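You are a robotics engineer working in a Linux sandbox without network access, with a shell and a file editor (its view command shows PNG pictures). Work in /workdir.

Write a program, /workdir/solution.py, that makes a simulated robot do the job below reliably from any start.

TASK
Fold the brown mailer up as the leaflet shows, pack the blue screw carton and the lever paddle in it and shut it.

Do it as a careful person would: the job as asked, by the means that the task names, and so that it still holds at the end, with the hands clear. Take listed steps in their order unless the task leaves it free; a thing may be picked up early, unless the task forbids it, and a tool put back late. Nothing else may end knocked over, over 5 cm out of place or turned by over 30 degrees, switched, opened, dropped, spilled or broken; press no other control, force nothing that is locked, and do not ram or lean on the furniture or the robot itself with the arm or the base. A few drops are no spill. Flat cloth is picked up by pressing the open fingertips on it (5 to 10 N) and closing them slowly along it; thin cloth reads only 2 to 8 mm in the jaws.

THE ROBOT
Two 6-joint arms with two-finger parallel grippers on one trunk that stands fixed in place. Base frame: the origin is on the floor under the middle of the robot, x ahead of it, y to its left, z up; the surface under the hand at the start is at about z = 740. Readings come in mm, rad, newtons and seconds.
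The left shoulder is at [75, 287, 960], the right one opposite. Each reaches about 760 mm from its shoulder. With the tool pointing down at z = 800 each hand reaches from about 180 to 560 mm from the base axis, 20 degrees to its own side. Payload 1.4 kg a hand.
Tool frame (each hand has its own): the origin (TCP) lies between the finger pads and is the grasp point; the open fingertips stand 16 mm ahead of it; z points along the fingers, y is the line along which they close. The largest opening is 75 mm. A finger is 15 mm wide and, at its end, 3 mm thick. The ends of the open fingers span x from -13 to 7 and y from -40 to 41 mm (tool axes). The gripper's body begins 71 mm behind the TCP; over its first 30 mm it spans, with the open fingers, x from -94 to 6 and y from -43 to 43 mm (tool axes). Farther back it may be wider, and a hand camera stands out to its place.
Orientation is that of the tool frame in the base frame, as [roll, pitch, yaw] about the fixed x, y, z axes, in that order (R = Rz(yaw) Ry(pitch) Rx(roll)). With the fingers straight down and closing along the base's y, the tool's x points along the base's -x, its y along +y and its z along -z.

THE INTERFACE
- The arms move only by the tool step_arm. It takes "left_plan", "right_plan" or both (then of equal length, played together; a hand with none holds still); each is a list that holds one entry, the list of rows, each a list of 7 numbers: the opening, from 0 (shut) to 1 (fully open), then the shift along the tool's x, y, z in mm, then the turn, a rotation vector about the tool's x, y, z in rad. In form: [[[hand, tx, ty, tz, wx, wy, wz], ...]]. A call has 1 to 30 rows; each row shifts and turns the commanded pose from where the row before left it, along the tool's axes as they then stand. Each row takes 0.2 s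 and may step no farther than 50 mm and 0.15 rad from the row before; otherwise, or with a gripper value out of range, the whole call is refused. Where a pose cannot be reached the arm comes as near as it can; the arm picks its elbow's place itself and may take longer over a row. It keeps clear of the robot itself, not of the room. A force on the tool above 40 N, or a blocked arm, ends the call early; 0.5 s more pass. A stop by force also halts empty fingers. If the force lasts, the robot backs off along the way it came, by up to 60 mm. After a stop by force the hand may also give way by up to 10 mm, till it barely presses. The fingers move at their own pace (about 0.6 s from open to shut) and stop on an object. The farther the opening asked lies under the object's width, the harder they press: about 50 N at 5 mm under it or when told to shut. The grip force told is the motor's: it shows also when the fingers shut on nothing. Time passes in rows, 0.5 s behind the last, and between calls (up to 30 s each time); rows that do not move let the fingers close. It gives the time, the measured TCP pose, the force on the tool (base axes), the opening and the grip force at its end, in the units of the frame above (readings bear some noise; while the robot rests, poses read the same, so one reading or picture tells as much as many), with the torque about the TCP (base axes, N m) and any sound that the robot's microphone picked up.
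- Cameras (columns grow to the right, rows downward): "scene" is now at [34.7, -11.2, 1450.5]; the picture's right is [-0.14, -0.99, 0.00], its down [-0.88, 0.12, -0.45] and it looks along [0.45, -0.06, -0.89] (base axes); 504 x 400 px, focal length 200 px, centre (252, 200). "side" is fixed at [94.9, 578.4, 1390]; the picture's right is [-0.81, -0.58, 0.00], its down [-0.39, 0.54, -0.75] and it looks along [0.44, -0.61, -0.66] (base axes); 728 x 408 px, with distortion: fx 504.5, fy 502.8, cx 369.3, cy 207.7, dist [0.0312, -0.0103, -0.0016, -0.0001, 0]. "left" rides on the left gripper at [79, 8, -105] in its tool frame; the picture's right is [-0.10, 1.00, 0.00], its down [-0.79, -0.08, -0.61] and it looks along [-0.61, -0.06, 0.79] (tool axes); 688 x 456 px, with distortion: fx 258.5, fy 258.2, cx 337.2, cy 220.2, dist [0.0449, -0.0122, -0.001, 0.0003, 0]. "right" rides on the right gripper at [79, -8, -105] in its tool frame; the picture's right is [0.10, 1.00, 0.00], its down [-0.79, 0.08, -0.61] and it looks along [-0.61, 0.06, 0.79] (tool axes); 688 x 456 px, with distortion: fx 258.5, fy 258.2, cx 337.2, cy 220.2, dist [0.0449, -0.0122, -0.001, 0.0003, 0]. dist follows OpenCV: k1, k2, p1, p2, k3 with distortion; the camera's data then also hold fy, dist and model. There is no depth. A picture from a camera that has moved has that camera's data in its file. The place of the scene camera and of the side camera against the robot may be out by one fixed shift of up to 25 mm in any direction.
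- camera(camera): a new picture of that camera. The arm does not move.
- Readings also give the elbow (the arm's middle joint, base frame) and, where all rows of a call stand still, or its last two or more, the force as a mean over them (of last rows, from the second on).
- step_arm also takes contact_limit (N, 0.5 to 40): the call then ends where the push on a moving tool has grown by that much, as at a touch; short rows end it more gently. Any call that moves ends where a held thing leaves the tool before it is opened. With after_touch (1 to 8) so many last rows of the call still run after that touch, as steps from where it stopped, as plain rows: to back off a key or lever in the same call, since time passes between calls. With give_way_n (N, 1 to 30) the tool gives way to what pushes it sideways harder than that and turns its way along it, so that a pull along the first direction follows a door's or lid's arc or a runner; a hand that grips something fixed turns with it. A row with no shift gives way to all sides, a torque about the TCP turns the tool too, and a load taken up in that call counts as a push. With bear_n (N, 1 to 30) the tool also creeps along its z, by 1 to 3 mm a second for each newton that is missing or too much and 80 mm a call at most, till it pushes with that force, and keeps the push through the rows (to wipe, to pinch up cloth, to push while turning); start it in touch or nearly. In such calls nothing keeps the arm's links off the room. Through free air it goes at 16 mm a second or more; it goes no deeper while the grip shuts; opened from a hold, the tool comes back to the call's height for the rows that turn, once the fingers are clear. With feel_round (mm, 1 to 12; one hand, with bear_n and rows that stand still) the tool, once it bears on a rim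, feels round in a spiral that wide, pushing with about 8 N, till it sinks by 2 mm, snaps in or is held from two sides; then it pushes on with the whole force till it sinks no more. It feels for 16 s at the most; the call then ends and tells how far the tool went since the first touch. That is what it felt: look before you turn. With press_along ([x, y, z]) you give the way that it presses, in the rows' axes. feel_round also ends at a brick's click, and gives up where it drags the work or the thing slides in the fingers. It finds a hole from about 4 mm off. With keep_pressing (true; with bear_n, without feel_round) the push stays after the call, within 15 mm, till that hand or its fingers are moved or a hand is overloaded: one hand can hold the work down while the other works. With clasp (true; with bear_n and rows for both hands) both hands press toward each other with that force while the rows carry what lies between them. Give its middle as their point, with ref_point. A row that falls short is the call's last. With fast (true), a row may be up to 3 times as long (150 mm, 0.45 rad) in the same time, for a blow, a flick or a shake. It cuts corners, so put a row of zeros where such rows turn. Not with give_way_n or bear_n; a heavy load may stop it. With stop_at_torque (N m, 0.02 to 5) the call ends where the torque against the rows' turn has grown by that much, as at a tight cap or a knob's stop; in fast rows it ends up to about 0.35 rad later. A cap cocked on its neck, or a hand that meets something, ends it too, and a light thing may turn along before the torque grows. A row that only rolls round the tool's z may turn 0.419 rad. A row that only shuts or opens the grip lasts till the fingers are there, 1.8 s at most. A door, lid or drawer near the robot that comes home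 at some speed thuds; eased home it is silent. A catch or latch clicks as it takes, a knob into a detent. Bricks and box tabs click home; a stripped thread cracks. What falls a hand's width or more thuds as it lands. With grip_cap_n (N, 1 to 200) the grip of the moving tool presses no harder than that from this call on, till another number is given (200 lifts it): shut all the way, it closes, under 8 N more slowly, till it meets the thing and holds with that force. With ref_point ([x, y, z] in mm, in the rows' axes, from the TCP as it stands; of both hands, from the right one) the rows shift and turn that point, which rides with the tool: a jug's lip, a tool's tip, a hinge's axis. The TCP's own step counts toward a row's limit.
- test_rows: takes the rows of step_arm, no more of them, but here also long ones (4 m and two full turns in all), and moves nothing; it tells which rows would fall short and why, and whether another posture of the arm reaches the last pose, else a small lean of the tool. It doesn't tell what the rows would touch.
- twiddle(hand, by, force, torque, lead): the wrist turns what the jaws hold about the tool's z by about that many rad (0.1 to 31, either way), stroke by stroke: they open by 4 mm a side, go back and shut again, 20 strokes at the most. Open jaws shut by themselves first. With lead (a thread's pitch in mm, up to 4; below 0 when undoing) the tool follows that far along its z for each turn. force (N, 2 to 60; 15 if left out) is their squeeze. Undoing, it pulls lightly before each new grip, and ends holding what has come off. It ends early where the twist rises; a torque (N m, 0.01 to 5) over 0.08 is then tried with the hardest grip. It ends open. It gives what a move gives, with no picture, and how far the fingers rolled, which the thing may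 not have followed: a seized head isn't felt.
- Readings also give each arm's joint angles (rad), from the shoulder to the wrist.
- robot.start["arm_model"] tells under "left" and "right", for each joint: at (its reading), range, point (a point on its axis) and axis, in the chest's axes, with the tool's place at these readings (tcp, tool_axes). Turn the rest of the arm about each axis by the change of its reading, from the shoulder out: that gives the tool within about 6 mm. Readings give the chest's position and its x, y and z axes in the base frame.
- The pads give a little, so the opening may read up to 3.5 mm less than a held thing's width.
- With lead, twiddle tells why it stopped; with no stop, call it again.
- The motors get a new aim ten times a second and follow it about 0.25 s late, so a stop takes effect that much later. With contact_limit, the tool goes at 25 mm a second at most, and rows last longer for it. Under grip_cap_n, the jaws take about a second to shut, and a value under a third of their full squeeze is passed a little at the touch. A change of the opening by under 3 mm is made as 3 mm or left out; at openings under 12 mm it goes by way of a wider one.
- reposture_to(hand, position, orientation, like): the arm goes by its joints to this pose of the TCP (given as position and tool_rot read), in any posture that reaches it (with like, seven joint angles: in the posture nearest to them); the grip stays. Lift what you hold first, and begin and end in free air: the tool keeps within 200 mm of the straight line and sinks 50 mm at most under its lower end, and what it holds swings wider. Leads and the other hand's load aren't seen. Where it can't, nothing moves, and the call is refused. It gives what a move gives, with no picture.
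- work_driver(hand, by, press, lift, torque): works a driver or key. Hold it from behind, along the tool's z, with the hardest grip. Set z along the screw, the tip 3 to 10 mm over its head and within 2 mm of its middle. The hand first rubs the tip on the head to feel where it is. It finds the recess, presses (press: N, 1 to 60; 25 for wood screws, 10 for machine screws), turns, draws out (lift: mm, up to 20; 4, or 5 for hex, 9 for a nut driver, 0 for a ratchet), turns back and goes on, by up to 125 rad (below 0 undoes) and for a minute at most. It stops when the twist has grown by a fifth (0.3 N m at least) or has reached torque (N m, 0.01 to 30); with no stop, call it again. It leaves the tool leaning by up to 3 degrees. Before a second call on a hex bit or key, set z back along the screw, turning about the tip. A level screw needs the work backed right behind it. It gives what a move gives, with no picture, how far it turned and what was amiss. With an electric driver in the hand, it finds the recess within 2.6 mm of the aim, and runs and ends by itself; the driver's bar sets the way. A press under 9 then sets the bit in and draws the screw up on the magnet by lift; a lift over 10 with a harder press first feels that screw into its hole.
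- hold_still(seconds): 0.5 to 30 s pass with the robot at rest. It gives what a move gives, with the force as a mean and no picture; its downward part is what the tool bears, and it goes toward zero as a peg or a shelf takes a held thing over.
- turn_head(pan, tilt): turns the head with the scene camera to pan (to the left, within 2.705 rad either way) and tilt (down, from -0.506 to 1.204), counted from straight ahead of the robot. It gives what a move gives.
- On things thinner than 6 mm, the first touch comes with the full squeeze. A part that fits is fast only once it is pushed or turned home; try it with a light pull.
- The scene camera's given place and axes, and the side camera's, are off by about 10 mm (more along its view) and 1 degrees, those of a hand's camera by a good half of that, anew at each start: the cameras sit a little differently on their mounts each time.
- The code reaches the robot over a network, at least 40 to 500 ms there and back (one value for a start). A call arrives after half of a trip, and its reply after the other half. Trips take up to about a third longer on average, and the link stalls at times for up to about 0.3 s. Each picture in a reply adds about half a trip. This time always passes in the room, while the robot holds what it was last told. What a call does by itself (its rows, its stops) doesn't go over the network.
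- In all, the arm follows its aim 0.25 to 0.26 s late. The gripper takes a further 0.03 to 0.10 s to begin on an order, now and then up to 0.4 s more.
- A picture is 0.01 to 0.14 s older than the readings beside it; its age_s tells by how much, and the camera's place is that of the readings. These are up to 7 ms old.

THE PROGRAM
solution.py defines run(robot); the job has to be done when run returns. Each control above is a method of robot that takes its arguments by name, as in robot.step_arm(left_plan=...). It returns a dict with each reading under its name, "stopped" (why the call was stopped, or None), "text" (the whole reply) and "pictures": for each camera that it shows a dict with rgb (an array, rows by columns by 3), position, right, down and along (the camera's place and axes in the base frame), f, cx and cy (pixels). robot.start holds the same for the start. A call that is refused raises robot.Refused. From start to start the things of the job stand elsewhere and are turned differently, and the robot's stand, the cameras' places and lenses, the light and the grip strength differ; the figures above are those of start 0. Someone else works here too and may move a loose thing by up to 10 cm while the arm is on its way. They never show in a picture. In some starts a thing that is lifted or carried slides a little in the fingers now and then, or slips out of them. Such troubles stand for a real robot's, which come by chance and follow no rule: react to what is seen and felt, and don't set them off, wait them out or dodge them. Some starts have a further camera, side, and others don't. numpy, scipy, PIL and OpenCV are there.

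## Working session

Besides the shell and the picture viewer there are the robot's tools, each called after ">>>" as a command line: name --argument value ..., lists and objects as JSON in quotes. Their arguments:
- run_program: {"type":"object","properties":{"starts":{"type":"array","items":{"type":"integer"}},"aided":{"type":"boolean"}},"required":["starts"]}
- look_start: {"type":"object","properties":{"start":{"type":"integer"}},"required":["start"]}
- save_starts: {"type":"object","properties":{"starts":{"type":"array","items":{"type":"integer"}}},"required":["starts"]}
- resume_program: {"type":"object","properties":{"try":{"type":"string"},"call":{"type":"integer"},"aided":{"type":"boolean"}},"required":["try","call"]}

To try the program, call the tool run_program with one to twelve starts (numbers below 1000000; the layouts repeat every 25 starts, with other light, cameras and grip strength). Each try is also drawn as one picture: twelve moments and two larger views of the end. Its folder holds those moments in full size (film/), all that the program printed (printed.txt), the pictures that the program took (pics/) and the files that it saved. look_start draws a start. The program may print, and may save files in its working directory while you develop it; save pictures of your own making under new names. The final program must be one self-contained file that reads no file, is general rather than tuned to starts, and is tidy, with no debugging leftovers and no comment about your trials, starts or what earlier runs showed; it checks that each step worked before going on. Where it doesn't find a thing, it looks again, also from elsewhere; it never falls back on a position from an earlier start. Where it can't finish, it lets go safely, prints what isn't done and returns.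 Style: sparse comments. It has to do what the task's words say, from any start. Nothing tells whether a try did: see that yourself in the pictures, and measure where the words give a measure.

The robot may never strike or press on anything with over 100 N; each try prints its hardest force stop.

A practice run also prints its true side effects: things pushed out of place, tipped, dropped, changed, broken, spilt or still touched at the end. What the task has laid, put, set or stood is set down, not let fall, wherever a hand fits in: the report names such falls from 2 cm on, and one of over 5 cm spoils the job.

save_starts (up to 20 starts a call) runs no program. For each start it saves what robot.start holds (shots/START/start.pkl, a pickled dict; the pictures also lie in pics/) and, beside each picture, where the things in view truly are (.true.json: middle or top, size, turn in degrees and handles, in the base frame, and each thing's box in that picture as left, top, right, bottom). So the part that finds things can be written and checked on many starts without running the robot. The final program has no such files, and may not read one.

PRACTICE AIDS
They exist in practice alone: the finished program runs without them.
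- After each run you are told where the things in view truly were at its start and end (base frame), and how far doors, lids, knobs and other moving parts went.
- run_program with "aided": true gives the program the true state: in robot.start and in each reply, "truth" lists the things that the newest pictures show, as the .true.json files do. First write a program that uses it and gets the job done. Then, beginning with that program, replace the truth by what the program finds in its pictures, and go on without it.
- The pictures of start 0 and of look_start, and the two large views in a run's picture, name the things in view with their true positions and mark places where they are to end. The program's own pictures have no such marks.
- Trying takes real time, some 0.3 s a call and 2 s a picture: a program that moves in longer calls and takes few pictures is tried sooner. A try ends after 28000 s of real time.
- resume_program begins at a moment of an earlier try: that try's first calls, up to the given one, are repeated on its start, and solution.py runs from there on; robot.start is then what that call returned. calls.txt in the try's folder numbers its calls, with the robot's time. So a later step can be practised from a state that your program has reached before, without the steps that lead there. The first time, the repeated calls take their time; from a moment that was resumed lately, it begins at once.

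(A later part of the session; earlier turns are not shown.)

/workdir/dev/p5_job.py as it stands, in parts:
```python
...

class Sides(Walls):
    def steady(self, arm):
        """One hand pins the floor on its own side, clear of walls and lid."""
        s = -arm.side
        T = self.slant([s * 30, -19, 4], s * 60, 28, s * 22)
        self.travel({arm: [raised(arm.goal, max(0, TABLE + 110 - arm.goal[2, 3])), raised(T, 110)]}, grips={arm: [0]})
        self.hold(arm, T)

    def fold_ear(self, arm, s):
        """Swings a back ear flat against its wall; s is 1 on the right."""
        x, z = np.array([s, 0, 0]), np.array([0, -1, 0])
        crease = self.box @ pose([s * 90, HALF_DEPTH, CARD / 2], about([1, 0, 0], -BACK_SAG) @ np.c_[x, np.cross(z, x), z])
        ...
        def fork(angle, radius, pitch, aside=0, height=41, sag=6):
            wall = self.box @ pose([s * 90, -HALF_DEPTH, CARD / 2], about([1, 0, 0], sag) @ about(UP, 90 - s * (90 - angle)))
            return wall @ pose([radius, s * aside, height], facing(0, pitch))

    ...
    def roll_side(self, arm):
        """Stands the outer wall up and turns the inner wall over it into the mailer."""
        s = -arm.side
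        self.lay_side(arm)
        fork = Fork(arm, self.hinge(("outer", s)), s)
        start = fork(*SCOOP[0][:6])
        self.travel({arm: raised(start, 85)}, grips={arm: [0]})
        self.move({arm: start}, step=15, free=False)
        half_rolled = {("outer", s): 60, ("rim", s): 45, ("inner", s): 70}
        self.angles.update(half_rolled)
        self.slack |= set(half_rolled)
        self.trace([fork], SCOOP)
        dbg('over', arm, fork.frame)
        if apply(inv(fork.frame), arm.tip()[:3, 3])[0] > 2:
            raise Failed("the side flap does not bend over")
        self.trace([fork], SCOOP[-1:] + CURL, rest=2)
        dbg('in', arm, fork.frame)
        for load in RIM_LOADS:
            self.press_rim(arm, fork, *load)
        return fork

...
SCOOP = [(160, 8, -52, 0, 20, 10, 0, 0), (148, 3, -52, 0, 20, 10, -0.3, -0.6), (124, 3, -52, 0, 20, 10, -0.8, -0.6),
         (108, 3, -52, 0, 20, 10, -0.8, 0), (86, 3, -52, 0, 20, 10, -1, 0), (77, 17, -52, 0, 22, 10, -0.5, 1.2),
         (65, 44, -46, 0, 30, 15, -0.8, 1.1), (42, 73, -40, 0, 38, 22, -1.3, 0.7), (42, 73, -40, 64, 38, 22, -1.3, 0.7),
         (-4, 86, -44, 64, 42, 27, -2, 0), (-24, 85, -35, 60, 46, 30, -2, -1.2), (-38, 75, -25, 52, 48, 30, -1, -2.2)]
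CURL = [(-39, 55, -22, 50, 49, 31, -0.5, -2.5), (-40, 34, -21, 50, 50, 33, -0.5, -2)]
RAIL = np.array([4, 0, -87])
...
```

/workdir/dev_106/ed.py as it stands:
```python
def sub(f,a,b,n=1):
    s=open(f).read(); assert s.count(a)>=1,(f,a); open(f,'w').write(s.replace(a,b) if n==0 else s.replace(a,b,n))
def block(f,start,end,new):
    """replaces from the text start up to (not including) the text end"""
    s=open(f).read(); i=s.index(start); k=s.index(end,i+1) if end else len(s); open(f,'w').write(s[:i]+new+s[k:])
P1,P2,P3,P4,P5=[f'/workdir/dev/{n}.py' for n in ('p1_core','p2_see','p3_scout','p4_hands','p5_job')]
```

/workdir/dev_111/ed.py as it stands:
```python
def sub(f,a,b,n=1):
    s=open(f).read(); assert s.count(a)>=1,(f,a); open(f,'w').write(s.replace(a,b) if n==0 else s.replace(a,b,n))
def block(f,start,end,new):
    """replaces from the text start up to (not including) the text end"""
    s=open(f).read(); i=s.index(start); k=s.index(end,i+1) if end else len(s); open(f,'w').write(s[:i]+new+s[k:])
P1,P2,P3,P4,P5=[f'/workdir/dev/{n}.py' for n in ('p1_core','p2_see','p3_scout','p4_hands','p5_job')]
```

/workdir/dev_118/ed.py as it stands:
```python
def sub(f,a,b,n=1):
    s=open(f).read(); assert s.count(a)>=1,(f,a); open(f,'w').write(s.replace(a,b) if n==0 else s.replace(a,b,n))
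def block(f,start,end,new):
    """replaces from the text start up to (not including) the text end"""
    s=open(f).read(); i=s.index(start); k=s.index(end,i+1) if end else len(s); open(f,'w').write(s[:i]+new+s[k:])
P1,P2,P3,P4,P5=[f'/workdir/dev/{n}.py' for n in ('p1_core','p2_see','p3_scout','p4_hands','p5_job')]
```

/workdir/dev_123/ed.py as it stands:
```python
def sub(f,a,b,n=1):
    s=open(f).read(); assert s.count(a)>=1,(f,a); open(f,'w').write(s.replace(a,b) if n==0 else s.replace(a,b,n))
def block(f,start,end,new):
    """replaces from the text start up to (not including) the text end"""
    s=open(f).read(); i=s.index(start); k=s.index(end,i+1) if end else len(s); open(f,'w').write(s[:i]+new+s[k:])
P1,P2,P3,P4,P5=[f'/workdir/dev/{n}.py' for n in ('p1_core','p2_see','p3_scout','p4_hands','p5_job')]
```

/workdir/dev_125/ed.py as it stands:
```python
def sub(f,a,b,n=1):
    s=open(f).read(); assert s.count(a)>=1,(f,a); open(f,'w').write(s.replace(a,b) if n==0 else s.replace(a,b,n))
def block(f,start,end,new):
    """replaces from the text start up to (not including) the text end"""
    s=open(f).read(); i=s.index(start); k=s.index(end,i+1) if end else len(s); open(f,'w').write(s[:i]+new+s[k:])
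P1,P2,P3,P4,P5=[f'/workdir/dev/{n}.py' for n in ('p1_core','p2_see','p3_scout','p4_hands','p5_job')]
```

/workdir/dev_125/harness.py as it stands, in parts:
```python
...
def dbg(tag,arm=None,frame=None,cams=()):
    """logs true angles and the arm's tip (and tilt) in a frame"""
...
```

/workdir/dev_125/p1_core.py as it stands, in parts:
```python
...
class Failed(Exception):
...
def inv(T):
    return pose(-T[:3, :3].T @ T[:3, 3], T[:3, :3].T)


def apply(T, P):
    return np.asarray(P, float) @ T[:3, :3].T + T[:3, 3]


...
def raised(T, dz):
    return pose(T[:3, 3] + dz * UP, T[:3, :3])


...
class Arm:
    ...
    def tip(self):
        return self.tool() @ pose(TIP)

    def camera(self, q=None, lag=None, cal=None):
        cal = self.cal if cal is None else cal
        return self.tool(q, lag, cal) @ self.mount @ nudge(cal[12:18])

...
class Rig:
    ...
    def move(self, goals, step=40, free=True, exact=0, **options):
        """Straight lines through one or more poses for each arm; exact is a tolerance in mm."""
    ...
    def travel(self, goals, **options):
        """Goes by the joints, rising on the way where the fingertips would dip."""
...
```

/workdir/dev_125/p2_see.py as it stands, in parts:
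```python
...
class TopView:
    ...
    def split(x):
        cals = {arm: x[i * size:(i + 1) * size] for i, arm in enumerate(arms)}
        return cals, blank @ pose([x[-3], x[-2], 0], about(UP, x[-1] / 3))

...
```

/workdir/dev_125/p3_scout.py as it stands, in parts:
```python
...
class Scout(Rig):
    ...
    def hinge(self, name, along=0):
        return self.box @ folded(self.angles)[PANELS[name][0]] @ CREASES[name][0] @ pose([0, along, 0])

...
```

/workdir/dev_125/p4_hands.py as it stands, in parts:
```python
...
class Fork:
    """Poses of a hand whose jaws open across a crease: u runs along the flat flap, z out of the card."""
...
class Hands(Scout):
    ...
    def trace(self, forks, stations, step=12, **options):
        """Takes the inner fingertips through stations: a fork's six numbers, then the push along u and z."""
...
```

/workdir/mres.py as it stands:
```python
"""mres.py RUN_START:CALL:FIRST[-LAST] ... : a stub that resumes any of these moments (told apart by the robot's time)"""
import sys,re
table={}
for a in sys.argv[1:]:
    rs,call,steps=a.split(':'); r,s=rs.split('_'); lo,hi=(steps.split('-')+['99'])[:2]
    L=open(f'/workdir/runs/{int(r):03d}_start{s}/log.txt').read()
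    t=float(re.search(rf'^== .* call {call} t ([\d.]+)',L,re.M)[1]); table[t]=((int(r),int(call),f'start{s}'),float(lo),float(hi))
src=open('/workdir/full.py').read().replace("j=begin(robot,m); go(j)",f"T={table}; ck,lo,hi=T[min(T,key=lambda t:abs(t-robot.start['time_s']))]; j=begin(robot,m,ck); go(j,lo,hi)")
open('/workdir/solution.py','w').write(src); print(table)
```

```bash
cd /workdir/dev && python - <<'E'
from ed import *
sub(P5,'''class Sides(Walls):
''','''class Sides(Walls):
    leverage = 0  # mm by which the fingertip passes higher over a side wall's crease

''')
sub(P5,'''        self.trace([fork], SCOOP)
        dbg('over', arm, fork.frame)
        if apply(inv(fork.frame), arm.tip()[:3, 3])[0] > 2:
            raise Failed("the side flap does not bend over")
        self.trace([fork], SCOOP[-1:] + CURL, rest=2)
''','''        over = [(u, z + share * self.leverage, *rest) for share, (u, z, *rest) in zip((1, 1, 0.6), TOPPLE)]
        self.trace([fork], SCOOP + over)
        dbg('over', arm, fork.frame)
        if apply(inv(fork.frame), arm.tip()[:3, 3])[0] > 2:
            self.leverage = min(self.leverage + 8, 16)
            raise Failed("the side flap does not bend over")
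        self.leverage = 0
        self.trace([fork], over[-1:] + CURL, rest=2)
''')
sub(P5,'''(42, 73, -40, 64, 38, 22, -1.3, 0.7),
         (-4, 86, -44, 64, 42, 27, -2, 0), (-24, 85, -35, 60, 46, 30, -2, -1.2), (-38, 75, -25, 52, 48, 30, -1, -2.2)]
''','''(42, 73, -40, 64, 38, 22, -1.3, 0.7)]
TOPPLE = [(-4, 86, -44, 64, 42, 27, -2, 0), (-24, 85, -35, 60, 46, 30, -2, -1.2), (-38, 75, -25, 52, 48, 30, -1, -2.2)]
''')
E
cd .. && python mres.py 126_137:319:11-11 && cat b.py | head -30; grep -n "^== roll" runs/123_start10[4-9]/log.txt runs/119_start97/log.txt runs/114_start76/log.txt runs/116_start86/log.txt runs/119_start99/log.txt
```

```text
{658.0: ((126, 319, 'start137'), 11.0, 11.0)}
"""b.py [N] : brief logs of the last N runs;  b.py RUN_START STEP[-STEP] [width]: that step's log"""
import sys,glob,os,re,shutil
a=sys.argv[1:]
if a and '_' in a[0]:
    r,s=a[0].split('_'); L=open(f'/workdir/runs/{int(r):03d}_start{s}/log.txt').read().split('\n'); lo,hi=(a[1].split('-')*2)[:2]; k=-1
    for l in L:
        if l.startswith('STEP'): k=float(l.split()[1])
        if float(lo)<=k<=float(hi) and not re.match('STEP|search|lift |real',l): print(l.replace('STOPPED stopped in','STOP').replace('wall top','rim').replace('the held thing left the tool','HELD')[:int(a[2]) if a[2:] else 135])
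else:
  for d in sorted(glob.glob('/workdir/runs/*'),key=os.path.getmtime)[-int(a[0] if a else 2):]:
    out=[]; tries=0; f=0
    L=open(d+'/log.txt').read().split('\n')
    for i,l in enumerate(L):
        if l.startswith('STEP'): tries=f=0
        if l.startswith('==') and not l.startswith('== end'): tries+=1
        if 'STOPPED' in l and 'left the tool' not in l: f+=1
        if l.startswith('END'): (tries>1 or f or ' ' in l[4:] or l[4:6] in ('12','13')) and out.append('['+l[4:]+(f' x{tries}' if tries>1 else '')+(f' F{f}' if f else '')+']')
        if l.startswith(('FAILED','ABORT')): out.append('\n  '+l[:150]+'\n')
        if re.match(r'[\w.]*(Error|Failed|Refused|Overload)\b',l): out.append('\n  '+'\n  '.join(x.strip()[:150] for x in L[i-3:i+1])+'\n')
    print(d.split('/')[-1],' '.join(out))
  os.system('date')
runs/123_start104/log.txt:129:== roll the right side call 242 t 566.6
runs/123_start104/log.txt:167:== roll the left side call 311 t 724.4
runs/123_start105/log.txt:133:== roll the right side call 247 t 527.6
runs/123_start105/log.txt:162:== roll the left side call 307 t 645.6
runs/123_start106/log.txt:128:== roll the right side call 242 t 478.3
runs/123_start106/log.txt:157:== roll the left side call 299 t 587.8
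runs/123_start107/log.txt:131:== roll the right side call 242 t 502.1
runs/123_start107/log.txt:161:== roll the left side call 303 t 620.0
runs/123_start108/log.txt:134:== roll the right side call 237 t 545.7
runs/123_start108/log.txt:164:== roll the left side call 296 t 670.5
runs/123_start109/log.txt:143:== roll the right side call 285 t 641.3
runs/123_start109/log.txt:173:== roll the left side call 344 t 769.3
runs/119_start97/log.txt:147:== roll the right side call 259 t 578.6
runs/119_start97/log.txt:176:== roll the left side call 316 t 700.8
runs/114_start76/log.txt:2:== roll the left side call 294 t 557.2
runs/116_start86/log.txt:131:== roll the right side call 230 t 478.4
runs/116_start86/log.txt:165:== roll the left side call 303 t 609.5
runs/119_start99/log.txt:138:== roll the right side call 252 t 523.0
runs/119_start99/log.txt:175:== roll the left side call 335 t 675.2
```

>>> resume_program --try "126_start137" --call 319 --aided true

```text
start 137: the program ran to its end; ended at 895 s after 116 calls; force stops 1, the hardest at 40 N; side effects: none; picture: runs/128_start137/film.png
truly, at the start (base frame, mm): brown mailer middle [435.0, 82.0, 741.0], turned -103.0 degrees; blue screw carton middle [395.0, 345.0, 750.0], turned -47.0 degrees; brown mailer inside top [439.0, 81.0, 743.0], turned -103.0 degrees; lever paddle middle [666.0, -160.0, 748.0], turned -92.0 degrees; brown mailer left front ear middle [376.0, 214.0, 741.0], turned to -0.0 degrees (shut 90.0, open 0.0); brown mailer left wall top middle [472.0, 239.0, 741.0], turned to 0.0 degrees (shut 90.0, open 0.0); brown mailer left outer wall middle [464.0, 204.0, 741.0], turned to -0.0 degrees (shut 90.0, open 0.0); brown mailer left inner wall middle [480.0, 274.0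, 741.0], turned to 0.0 degrees (shut 90.0, open 0.0); brown mailer front wall middle [348.0, 102.0, 741.0], turned to 0.0 degrees (shut 90.0, open 0.0); brown mailer left back ear middle [547.0, 173.0, 741.0], turned to 0.0 degrees (shut 90.0, open 0.0); brown mailer back wall middle [522.0, 61.0, 741.0], turned to -0.0 degrees (shut 90.0, open 0.0); brown mailer right front ear middle [323.0, -10.0, 741.0], turned to -0.0 degrees (shut 90.0, open 0.0); brown mailer left lid wing middle [631.0, 144.0, 741.0], turned to 0.0 degrees (shut 90.0, open 0.0); brown mailer right outer wall middle [406.0, -41.0, 741.0], turned to -0.0 degrees (shut 90.0, open 0.0); brown mailer lid middle [607.0, 41.0, 741.0], turned to -0.0 degrees (shut 90.0, open 0.0); brown mailer right back ear middle [494.0, -50.0, 741.0], turned to 0.0 degrees (shut 90.0, open 0.0)
truly, at the end (base frame, mm): brown mailer middle [397.0, -4.0, 741.0], turned -94.0 degrees; blue screw carton middle [395.0, 451.0, 750.0], turned -1.0 degrees; brown mailer inside top [401.0, -4.0, 743.0], turned -94.0 degrees; lever paddle middle [409.0, -457.0, 748.0], turned 177.0 degrees; brown mailer left inner wall middle [407.0, 150.0, 824.0], turned to 17.5 degrees (shut 90.0, open 0.0); brown mailer left wall top middle [406.0, 135.0, 792.0], turned to 1.1 degrees (shut 90.0, open 0.0); brown mailer right lid wing middle [472.0, -115.0, 856.0], turned to 0.1 degrees (shut 90.0, open 0.0); brown mailer left outer wall middle [405.0, 111.0, 766.0], turned to 47.9 degrees (shut 90.0, open 0.0); brown mailer right wall top middle [391.0, -94.0, 807.0], turned to 81.3 degrees (shut 90.0, open 0.0); brown mailer left front ear middle [371.0, 90.0, 773.0], turned to 84.8 degrees (shut 90.0, open 0.0); brown mailer right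 front ear middle [359.0, -91.0, 773.0], turned to 89.5 degrees (shut 90.0, open 0.0); brown mailer left lid wing middle [486.0, 97.0, 856.0], turned to -1.3 degrees (shut 90.0, open 0.0); brown mailer right outer wall middle [391.0, -97.0, 774.0], turned to 89.6 degrees (shut 90.0, open 0.0); brown mailer right inner wall middle [391.0, -90.0, 776.0], turned to 98.0 degrees (shut 90.0, open 0.0); brown mailer right back ear middle [424.0, -96.0, 773.0], turned to 89.5 degrees (shut 90.0, open 0.0); brown mailer left back ear middle [435.0, 83.0, 773.0], turned to 91.5 degrees (shut 90.0, open 0.0)
truly, parts that move: brown mailer left front ear turns from 90 (shut) to 0 (open) degrees: -0 at the start, -60 to 150.8 on the way, 84.8 at the end; brown mailer left wall top turns from 90 (shut) to 0 (open) degrees: 0 at the start, 0 to 14.6 on the way, 1.1 at the end; brown mailer left outer wall turns from 90 (shut) to 0 (open) degrees: -0 at the start, -1.2 to 90.7 on the way, 47.9 at the end; brown mailer left inner wall turns from 90 (shut) to 0 (open) degrees: 0 at the start, 0 to 41.4 on the way, 17.5 at the end; brown mailer front wall turns from 90 (shut) to 0 (open) degrees: 0 at the start, 0 to 157.4 on the way, 88.3 at the end; brown mailer left back ear turns from 90 (shut) to 0 (open) degrees: 0 at the start, -40.5 to 172 on the way, 91.5 at the end; brown mailer back wall turns from 90 (shut) to 0 (open) degrees: -0 at the start, -0 to 150.2 on the way, 88.1 at the end; brown mailer right front ear turns from 90 (shut) to 0 (open) degrees: -0 at the start, -66.2 to 152.6 on the way, 89.5 at the end
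Trouble while trying to roll the left side: the side flap does not bend over
Trouble while trying to roll the left side: the jaws missed the side wall
Trouble while trying to roll the left side: the side flap does not bend over
Trouble while trying to roll the left side: the left hand cannot reach [372. 154. 896.]
Trouble while trying to roll the left side: left hand out of reach, approached as far as the arm can: row 1 (row 1: the arm would meet the other arm; short by 18.0 mm and 0.087 rad)
```

```bash
cd /workdir && cat runs/128_start137/log.txt | cut -c1-250; grep -n "def follow" -A62 dev/p1_core.py; grep -n "def reaches" -A25 dev/p1_core.py; grep -n "def eased" -A20 dev/p1_core.py
```

```text
STEP 11
== roll the left side call 319 t 658.2
#322 pinched side wall | box -1 1 -1 | back=88 front=88 Lbe=75 Lfe=80 lid=-22 Rbe=90 Rfe=90 Rinner=98 Router=90 Rwall top=83 | tip 91 -1 30 off 1 -1 -0 F -2 -0 -7 o9 g33
#323 slid | box 2 4 -2 |  | tip 92 1 31 off 3 1 1 F -2 -2 -7 o9 g33
#327 obs err [-0.9  0.8] 0.4 moved [1.  3.7] -1.3 share 60  | 
#329 obs err [-0.8  0.8] 0.2 moved [0.1 0.1] -0.2 share 78  | 
lift 14 25
plant left [-3.3 -8.2 -2.1]
squeeze -2.5 69.4
#338 stroke | box 2 -1 -0 | Linner=26 Lwall top=9 | tip 27 -8 18 off -4 -8 -1 F -8 -1 -24 o65 g7
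squeeze -2.5 65.9
#341 stroke | box 2 -1 -0 | Linner=41 | tip 27 -8 18 off -2 -8 -1 F -14 -7 -25 o61 g7
#344 obs err [-1.5  0.6] 0.3 moved [ 0.3 -0.2] 0.1 share 79 Linner:13/16 | Linner=16
#348 over | box 18 12 -5 | Lbe=91 Lfe=90 Louter=90 Lwall top=3 lid=-24 | tip 7 -36 65 off 21 -6 1 F -11 -5 4 o52 g0
FAILED roll the left side the side flap does not bend over
#355 obs err [-1.   0.7] -0.1 moved [18.2 13.8] -5.4 share 96 Lbe:96/91 tuck flap:28/22 Lwall top:10/1 lid:-30/-24 Lfe:82/85 Louter:46/48 Linner:13/18 | Lfe=85 Linner=18 Louter=48 tuck flap=22
== roll the left side call 355 t 727.2
#358 pinched side wall | box -1 0 -1 tilt 1 |  | tip 90 -2 28 off 1 -2 -2 F -1 4 -6 o9 g36
#359 slid | box 3 -0 -2 |  | tip 91 -3 29 off 2 -3 -1 F -2 2 -7 o9 g36
#363 obs err [-1.   1.2] 0.1 moved [0.9 1.1] -1.6 share 80  | 
#367 over | box 21 13 -6 | Lbe=94 Lfe=92 Louter=90 Lwall top=12 | tip 1 -41 73 off 16 -11 4 F -13 -8 -5 o52 g0
#368 in | box 28 32 -15 |  | tip -13 -71 70 off 4 -38 45 F -14 -11 -20 o52 g0
#369 press 12 3 0 -21 lean -21 | box 29 32 -16 | Lwall top=6 | tip -13 -74 70 off 4 -12 15 F -5 -9 -3 o49 g0
#370 press 18 8 0 -18 lean -20 | box 29 33 -16 | Lwall top=9 | tip -17 -74 69 off -3 -4 6 F -16 -13 -17 o48 g0
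#371 press 20 12 0 -15 lean -15 | box 31 35 -17 | Lbe=96 Lfe=94 Lwall top=14 | tip -20 -78 69 off -4 -5 6 F -17 -12 -20 o50 g0
#372 press 20 12 0 -14 lean -14 | box 33 38 -18 | Lbe=99 Lfe=97 | tip -25 -82 69 off -2 -7 6 F -18 -11 -20 o50 g0
#374 pinched side wall | box 31 15 -6 | Lbe=92 Lfe=89 Linner=24 Louter=87 Lwall top=4 | tip -86 32 69 off 5 1 -4 F -12 -9 10 o0 g44
FAILED roll the left side the jaws missed the side wall
#381 obs err [-0.4  1. ] 0.2 moved [29.3 14.8] -5.9 share 94 Lbe:95/92 tuck flap:27/22 Lwall top:9/1 lid:-29/-23 Lfe:82/85 Louter:49/50 Linner:12/18 | Lfe=85 Linner=18 Louter=50
== roll the left side call 381 t 785.3
#384 pinched side wall | box -1 2 -1 |  | tip 91 -1 30 off 2 -1 -0 F -2 0 -7 o9 g33
#385 slid | box 4 -0 -2 tilt 1 |  | tip 94 -2 30 off 4 -2 0 F -3 1 -8 o9 g33
#389 obs err [-1.2  0.9] 0.3 moved [2.7 0.8] -1.5 share 79  | 
#393 over | box 19 13 -6 | Lfe=91 Louter=90 Lwall top=11 | tip 4 -39 72 off 18 -9 8 F -12 -6 4 o52 g0
FAILED roll the left side the side flap does not bend over
#400 obs err [-1.2  1.4] 0.1 moved [17.7 13.2] -5.2 share 94 Lbe:95/92 tuck flap:27/22 Lwall top:18/1 lid:-28/-23 Lfe:82/85 Louter:48/50 Linner:5/18 | Lfe=85 Louter=50
== roll the left side call 400 t 828.8
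#403 pinched side wall | box -2 2 -2 tilt 1 |  | tip 90 -1 29 off 0 -1 -1 F -3 2 -6 o9 g37
#404 slid | box 1 -0 -2 tilt 1 |  | tip 91 -3 30 off 1 -3 -0 F -2 2 -7 o9 g36
#408 obs err [-1.   1.1] -0.0 moved [-0.1  1. ] -1.8 share 78  | 
FAILED roll the left side the left hand cannot reach [372. 154. 896.]
#415 obs err [-0.4  0.8] 0.2 moved [ 0.6 -0.3] 0.3 share 94 Lbe:96/92 tuck flap:27/22 Lwall top:14/1 lid:-28/-23 Lfe:82/85 Louter:47/49 Linner:7/18 | 
== roll the left side call 415 t 857.7
#418 pinched side wall | box -2 2 -2 tilt 1 | Louter=48 | tip 90 -0 28 off 1 -0 -2 F 0 1 -5 o9 g36
#422 obs err [-0.1  1. ] 0.0 moved [-1.8  3.1] -2.2 share 78  | 
  [ 423 left hand out of reach, approached as far as the arm can : row 13 (row 13: the arm would meet the other arm; short by 11.0 mm and 0.035 rad) ]
  [ 423 the left forearm leant on something, up to 6 N :  ]
  [ 425 left hand out of reach, approached as far as the arm can : row 1 (row 1: the arm would meet the other arm; short by 16.0 mm and 0.07 rad) ]
  [ 427 left hand out of reach, approached as far as the arm can : row 1 (row 1: the arm would meet the other arm; short by 18.0 mm and 0.087 rad) ]
FAILED roll the left side left hand out of reach, approached as far as the arm can: row 1 (row 1: the arm would meet the other arm; short by 18.0 mm and 0.087 rad)
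#435 obs err [-1.4  0.9] 0.4 moved [-0.2 -0. ] 0.3 share 96 Lbe:96/92 tuck flap:27/22 Lwall top:13/1 lid:-28/-23 Lfe:82/85 Louter:46/48 Linner:9/18 | 
Traceback (most recent call last):
  File "/workdir/dev/harness.py", line 69, in run
    try: f(robot)
         ~^^^^^^^
  File "solution.py", line 6, in run
    T={658.0: ((126, 319, 'start137'), 11.0, 11.0)}; ck,lo,hi=T[min(T,key=lambda t:abs(t-robot.start['time_s']))]; j=begin(robot,m,ck); go(j,lo,hi)
                                                                                                                                        ~~^^^^^^^^^
  File "/workdir/dev/harness.py", line 117, in go
    note('STEP',k); j.ensure(*step)
                    ~~~~~~~~^^^^^^^
  File "/workdir/dev/p5_job.py", line 841, in ensure
    raise Failed(f"could not {what}")
prog.Failed: could not roll the left side

== end call 435 t 894.3
real s 250.9 {'step_arm': array([101., 228., 233.]), 'camera': array([12.,  9.,  0.]), 'reposture_to': array([3., 3., 3.])}
344:    def follow(self, paths, push=None, grips=None, free=False, rest=1, chances=2, **options):
345-        """Takes the fingertips along paths (a pose per row), pushing with the given forces, or with less after an overload."""
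346-        aims, before, forces = {}, {}, {}
347-        for arm, path in paths.items():
348-            force = (push or {}).get(arm, np.zeros(3))
349-            forces[arm] = np.broadcast_to(force, (len(path), np.shape(force)[-1]))
350-            aims[arm] = arm.aims(path, forces[arm])
351-            aims[arm] += aims[arm][-1:] * rest
352-            before[arm] = arm.q
353-        try:
354-            self.send(aims, grips, **options)
355-        except Stopped as stop:
356-            if stop.short and not push:
357-                misses = {arm: [moved(arm.goal, T) for T in path] for arm, path in paths.items()}
358-                onward = {arm: path[min(np.argmin(misses[arm]) + 3, len(path) - 1):] for arm, path in paths.items()}
359-                if max(miss[-1] for miss in misses.values()) < 20:
360-                    return
361-                if chances:
362-                    grips = grips and {arm: v[-1:] for arm, v in grips.items()}
363-                    detour = {arm: [arm.near(pose([25, 0, 10]) @ arm.goal)] * (stop.cramped and arm.name in str(stop)) for arm in paths}
364-                    paths = {arm: self.line(arm.goal, detour[arm] + path, 40) for arm, path in onward.items()}
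365-                    return self.follow(paths, None, grips, False, rest, chances - 1, **options)
366-            if not (chances and push and len(paths) == 1):
367-                raise
368-            i = min(len(aims[arm]) - stop.rows_left, len(path) - 1)
369-            ramp = self.line(arm.goal, [path[i]] * 3, 6)
370-            shares = np.clip(np.arange(len(ramp) + len(path) - i) - len(ramp) + 3, 0, 4)[:, None] / 5
371-            rows = np.r_[[i] * len(ramp), i:len(path)]
372-            grips = grips and {arm: [grips[arm][min(k, len(grips[arm]) - 1)] for k in rows]}
373-            return self.follow({arm: ramp + path[i:]}, {arm: shares * forces[arm][rows]}, grips, False, rest, chances - 1, **options)
374-        for arm, path in paths.items():
375-            arm.goal = path[-1]
376-            if free:
377-                arm.learn(before[arm])
378-
379-    def line(self, start, poses, step):
380-        path = []
381-        for B in poses:
382-            distance, angle = gap(start, B)
383-            count = max(1, int(np.ceil(max(distance / step, angle / min(0.13, step / 100)))))
384-            path += [between(start, B, (i + 1) / count) for i in range(count)]
385-            start = B
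386-        return path
387-
388-    def move(self, goals, step=40, free=True, exact=0, **options):
389-        """Straight lines through one or more poses for each arm; exact is a tolerance in mm."""
390-        paths = {arm: self.line(arm.goal, T if isinstance(T, list) else [T], step) for arm, T in goals.items()}
391-        self.follow(paths, free=free, **options)
392-        for _ in range(3 if exact else 0):
393-            off = {arm: [arm.goal] for arm in goals if gap(arm.tip(), arm.goal)[0] > exact}
394-            if not off:
395-                break
396-            self.trim(off)
397-
398-    def travel(self, goals, **options):
399-        """Goes by the joints, rising on the way where the fingertips would dip."""
400-        paths = {}
401-        for arm, poses in goals.items():
402-            paths[arm], start = [], arm.goal
403-            a = arm.solve(start, arm.links())[0]
404-            for end in poses if isinstance(poses, list) else [poses]:
405-                b = arm.solve(end, a)[0]
406-                distance, angle = gap(start, end)
193:    def reaches(self, T, berth=0):
194-        """Whether the fingertips get to T with camera and wrist clear of the robot's own platform."""
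195-        q, miss = self.solve(T, self.links())
196-        F, axes, points = self.chain(q)
197-        wrist = apply(F, [-44, 0, -166])
198-        parts = np.array([(F @ self.mount)[:3, 3], wrist, points[3], wrist + 68 * unit(axes[4] * (axes[4] @ (points[4] - wrist)))])
199-        return miss < 1 and np.all(np.linalg.norm(np.maximum(parts[:, ::2] - PLATFORM, 0), axis=1) - berth > (22, 36, 36, 36))
200-
201-    def bearing(self, spot):
202-        d = np.asarray(spot)[:2] - self.points[0, :2]
203-        return np.degrees(np.arctan2(d[1], d[0]))
204-
205-    def leaning(self, spot, heading, lean=0, sway=0, room=0):
206-        """A pose with the fingers leant away from the shoulder, and further if the reach needs it."""
207-        out = about(UP, self.bearing(spot))
208-        for extra in range(0, 70, 3):
209-            T = pose(spot, out @ about([1, 0, 0], sway) @ about([0, -1, 0], lean + extra) @ out.T @ facing(heading))
210-            if self.reaches(T) and self.reaches(raised(T, room)):
211-                return T
212-        raise Failed(f"the {self.name} hand cannot reach {np.round(spot)}")
213-
214-    def eased(self, T):
215-        """T, tipped away from the shoulder as far as the reach needs."""
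216-        axis = about(UP, self.bearing(T[:3, 3])) @ [0, -1, 0]
217-        for extra in range(0, 70, 3):
218-            P = pose(T[:3, 3], about(axis, extra) @ T[:3, :3])
214:    def eased(self, T):
215-        """T, tipped away from the shoulder as far as the reach needs."""
216-        axis = about(UP, self.bearing(T[:3, 3])) @ [0, -1, 0]
217-        for extra in range(0, 70, 3):
218-            P = pose(T[:3, 3], about(axis, extra) @ T[:3, :3])
219-            if self.reaches(raised(P, 10)):
220-                return P
221-        raise Failed(f"the {self.name} hand cannot reach {np.round(T[:3, 3])}")
222-
223-    def near(self, T):
224-        """The reachable pose that is nearest to T."""
225-        return self.footing(self.cal) @ self.chain(self.solve(T, self.links())[0])[0] @ pose(TIP)
226-
227-    def above(self, T, height):
228-        return self.eased(raised(T, TABLE + height - T[2, 3]))
229-
230-    def load(self, q):
231-        J = self.jacobian(q, [-44, 0, -130])[1]
232-        return np.array([1, 0.35 + 0.65 * abs(J[2, 1]) / 380, 1, 1, 1, 1])
233-
234-    def strength(self, T, most=30):
```

```bash
cd /workdir && grep -n "def dbg" -A28 dev/harness.py; cat > patch_a.py <<'E'
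def roll_side(self, arm):
    s = -arm.side
    fork = m.Fork(arm, self.hinge(("outer", s)), s)
    start = fork(*m.SCOOP[0][:6])
    self.travel({arm: m.raised(start, 85)}, grips={arm: [0]})
    self.move({arm: start}, step=15, free=False)
    self.trace([fork], m.SCOOP)
    dbg('open', arm, fork.frame)
    last = m.SCOOP[-1]
    for st in [(18, 80, -42, 64, 40, 25, -1.7, 0.3)] + m.TOPPLE[:1] + [(-14, 86, -40, 62, 44, 28, -2, -0.6)] + m.TOPPLE[1:2]:
        self.trace([fork], [last, st]); last = st
        self.robot.camera(camera="left")
        dbg(f'at {st[:2]}', arm, fork.frame)
    raise SystemExit
m.Sides.roll_side = roll_side
E
python exp.py patch_a.py 126_137:319:11-11; grep -n "self.robot" dev/p1_core.py | head -5
```

```text
75:def dbg(tag,arm=None,frame=None,cams=()):
76-    """logs true angles and the arm's tip (and tilt) in a frame"""
77-    j=JOB[0]; m=sys.modules['prog']
78-    if DRY[0]: return
79-    T=state(j,tag,cams)
80-    if arm is not None:
81-        F=m.inv(j.box if frame is None else frame); P=F@arm.tip(); G=F@arm.goal; r=lambda v:' '.join(f'{x:.0f}' for x in v)
82-        T+=f" | tip {r(P[:3,3])} off {r(P[:3,3]-G[:3,3])} F {r(F[:3,:3]@(np.linalg.solve(arm.jacobian(arm.q,m.TIP)[1].T,arm.lag()*m.STIFFNESS*1000))[:3])} o{arm.opening:.0f} g{j.robot.last[arm.name+'_grip_force']:.0f}"
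83-    note(T)
84-def true(name,default=0):
85-    return next((t['now'] for n,t in KNOW.items() if short(n)==name),default)
86-KEY={'front':'front wall','back':'back wall','lid':'lid','tuck':'tuck flap'}
87-for s_,w_ in ((1,'right'),(-1,'left')):
88-    KEY.update({('front ear',s_):w_+' front ear',('back ear',s_):w_+' back ear',('wing',s_):w_+' lid wing',('outer',s_):w_+' outer wall',('rim',s_):w_+' wall top',('inner',s_):w_+' inner wall'})
89-def true_box(job):
90-    m=sys.modules['prog']; b=KNOW['brown mailer']; return getattr(job,'gauge',np.eye(4))@m.flat(*b['centre'][:2],b['yaw'])
91-def gauge(job):
92-    m=sys.modules['prog']
93-    if 'brown mailer' in KNOW:
94-        job.gauge=np.eye(4); job.gauge=job.box@m.inv(true_box(job)); note('gauge',job.box[:2,3]-KNOW['brown mailer']['centre'][:2],m.yaw_of(job.gauge),'edge',job.edge)
95-def report(job,pictures,fit,loose):
96-    m=sys.modules['prog']; n=job.robot.n
97-    for p in pictures: p.cache=p.small=None
98-    pickle.dump((pictures,dict(KNOW),job.box,dict(job.angles),loose,getattr(job,'gauge',None),set(job.slack)),open(f'obs_{n}.pkl','wb'))
99-    SHOTS.append((f'{n} obs',pictures[0].rgb,'scene'))
100-    if 'brown mailer' not in KNOW: return note(f'#{n} obs',fit.box[:2,3],m.yaw_of(fit.box),'share',int(fit.share*100),{k:round(fit.angles[k]) for k in loose or ()})
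101-    D=m.inv(true_box(job))@fit.box; M=m.inv(job.box)@fit.box
102-    note(f'#{n} obs err',D[:2,3],m.yaw_of(D),'moved',M[:2,3],m.yaw_of(M),'share',int(fit.share*100),' '.join(f"{short(KEY[k])}:{fit.angles[k]:.0f}/{true(short(KEY[k])):.0f}" for k in loose or ()),'|',line())
103-def line():
{658.0: ((126, 319, 'start137'), 11.0, 11.0)}
274:        self.robot = robot
305:            reply = self.take(self.robot.step_arm(**{arm.name + "_plan": [r[k:k + 30]] for arm, r in rows.items()}, **options))
335:        with suppress(self.robot.Refused):
336:            self.robot.reposture_to(hand=arm.name, position=reply[arm.name + "_position"],
430:        picture = Picture(self.robot.camera(camera=name)["pictures"][name])
```

>>> resume_program --try "126_start137" --call 319 --aided true

```text
start 137: the program ran to its end; ended at 737 s after 52 calls; force stops 0; side effects: spares right side is still touched; spares right inner is still touched; spares left side is still touched; spares left roll is still touched; picture: runs/129_start137/film.png
truly, at the start (base frame, mm): brown mailer middle [435.0, 82.0, 741.0], turned -103.0 degrees; blue screw carton middle [395.0, 345.0, 750.0], turned -47.0 degrees; brown mailer inside top [439.0, 81.0, 743.0], turned -103.0 degrees; lever paddle middle [666.0, -160.0, 748.0], turned -92.0 degrees; brown mailer left front ear middle [376.0, 214.0, 741.0], turned to -0.0 degrees (shut 90.0, open 0.0); brown mailer left wall top middle [472.0, 239.0, 741.0], turned to 0.0 degrees (shut 90.0, open 0.0); brown mailer left outer wall middle [464.0, 204.0, 741.0], turned to -0.0 degrees (shut 90.0, open 0.0); brown mailer left inner wall middle [480.0, 274.0, 741.0], turned to 0.0 degrees (shut 90.0, open 0.0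); brown mailer front wall middle [348.0, 102.0, 741.0], turned to 0.0 degrees (shut 90.0, open 0.0); brown mailer left back ear middle [547.0, 173.0, 741.0], turned to 0.0 degrees (shut 90.0, open 0.0); brown mailer back wall middle [522.0, 61.0, 741.0], turned to -0.0 degrees (shut 90.0, open 0.0); brown mailer right front ear middle [323.0, -10.0, 741.0], turned to -0.0 degrees (shut 90.0, open 0.0); brown mailer left lid wing middle [631.0, 144.0, 741.0], turned to 0.0 degrees (shut 90.0, open 0.0); brown mailer right outer wall middle [406.0, -41.0, 741.0], turned to -0.0 degrees (shut 90.0, open 0.0); brown mailer lid middle [607.0, 41.0, 741.0], turned to -0.0 degrees (shut 90.0, open 0.0); brown mailer right back ear middle [494.0, -50.0, 741.0], turned to 0.0 degrees (shut 90.0, open 0.0)
truly, at the end (base frame, mm): brown mailer middle [405.0, -16.0, 741.0], turned -96.0 degrees; blue screw carton middle [395.0, 451.0, 750.0], turned -1.0 degrees; brown mailer inside top [409.0, -16.0, 743.0], turned -96.0 degrees; lever paddle middle [409.0, -457.0, 748.0], turned 177.0 degrees; brown mailer right inner wall middle [396.0, -102.0, 775.0], turned to 96.7 degrees (shut 90.0, open 0.0); brown mailer right outer wall middle [395.0, -109.0, 774.0], turned to 90.3 degrees (shut 90.0, open 0.0); brown mailer right wall top middle [395.0, -105.0, 807.0], turned to 83.7 degrees (shut 90.0, open 0.0); brown mailer right front ear middle [363.0, -102.0, 773.0], turned to 89.8 degrees (shut 90.0, open 0.0); brown mailer left wall top middle [415.0, 76.0, 810.0], turned to 1.5 degrees (shut 90.0, open 0.0); brown mailer left outer wall middle [415.0, 77.0, 774.0], turned to 90.4 degrees (shut 90.0, open 0.0); brown mailer left back ear middle [447.0, 70.0, 774.0], turned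 to 90.5 degrees (shut 90.0, open 0.0); brown mailer left inner wall middle [414.0, 66.0, 844.0], turned to 15.8 degrees (shut 90.0, open 0.0); brown mailer left front ear middle [383.0, 77.0, 773.0], turned to 90.1 degrees (shut 90.0, open 0.0); brown mailer left lid wing middle [498.0, 81.0, 857.0], turned to 0.1 degrees (shut 90.0, open 0.0); brown mailer front wall middle [348.0, -10.0, 774.0], turned to 88.0 degrees (shut 90.0, open 0.0); brown mailer back wall middle [462.0, -22.0, 774.0], turned to 87.9 degrees (shut 90.0, open 0.0)
truly, parts that move: brown mailer left front ear turns from 90 (shut) to 0 (open) degrees: -0 at the start, -0 to 90.2 on the way, 90.1 at the end; brown mailer left wall top turns from 90 (shut) to 0 (open) degrees: 0 at the start, 0 to 3.8 on the way, 1.5 at the end; brown mailer left outer wall turns from 90 (shut) to 0 (open) degrees: -0 at the start, -0.8 to 90.4 on the way, 90.4 at the end; brown mailer left inner wall turns from 90 (shut) to 0 (open) degrees: 0 at the start, 0 to 41.6 on the way, 15.8 at the end; brown mailer front wall turns from 90 (shut) to 0 (open) degrees: 0 at the start, 0 to 88 on the way, 88 at the end; brown mailer left back ear turns from 90 (shut) to 0 (open) degrees: 0 at the start, 0 to 90.5 on the way, 90.5 at the end; brown mailer back wall turns from 90 (shut) to 0 (open) degrees: -0 at the start, -0 to 87.9 on the way, 87.9 at the end; brown mailer right front ear turns from 90 (shut) to 0 (open) degrees: -0 at the start, -0 to 89.8 on the way, 89.8 at the end
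```

```bash
cd /workdir && tail -8 runs/129_start137/log.txt | cut -c1-200; python - <<'E'
import cv2,glob,numpy as np
fs=sorted(glob.glob('/workdir/runs/129_start137/pics/*_left.png'))
print(fs[-10:])
fs=fs[-8:][::2]
ims=[]
for f in fs:
    im=cv2.imread(f); im=(255*(im/255.)**0.75).astype(np.uint8)
    cv2.putText(im,f.split('/')[-1],(5,22),0,0.7,(0,255,255),2); ims.append(im)
cv2.imwrite('/workdir/v/four.jpg',np.vstack([np.hstack(ims[:2]),np.hstack(ims[2:])]))
E
```

```text
#360 obs err [-1.3  0.9] 0.3 moved [0.5 0.1] -0.0 share 79 Linner:15/16 | Lbe=81 Linner=16
#363 open | box 1 0 -0 tilt 1 | Lbe=87 Lfe=86 Louter=60 | tip 62 -14 48 off -5 8 -4 F 2 2 -2 o64 g0
#365 at (18, 80) | box 1 0 -0 tilt 1 | Lfe=89 Louter=82 | tip 37 -16 55 off -5 9 -3 F -5 2 -3 o64 g0
#367 at (-4, 86) | box 3 2 -1 tilt 1 | Lbe=90 Louter=90 | tip 25 -19 57 off 6 8 -7 F -9 1 -8 o64 g0
#369 at (-14, 86) | box 6 6 -3 |  | tip 23 -24 55 off 13 4 -11 F -11 -2 16 o64 g0
#371 at (-24, 85) | box 10 8 -4 |  | tip 18 -29 59 off 17 1 -9 F -11 -4 11 o59 g0
== end call 371 t 736.1
real s 103.1 {'step_arm': array([45., 96., 78.]), 'camera': array([7., 6., 0.])}
['/workdir/runs/129_start137/pics/417_left.png', '/workdir/runs/129_start137/pics/419_left.png', '/workdir/runs/129_start137/pics/421_left.png', '/workdir/runs/129_start137/pics/423_left.png']Traceback (most recent call last):
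  File "<stdin>", line 9, in <module>
    return _nx.concatenate(arrs, 1, dtype=dtype, casting=casting)
           ~~~~~~~~~~~~~~~^^^^^^^^^^^^^^^^^^^^^^^^^^^^^^^^^^^^^^^
ValueError: need at least one array to concatenate
```

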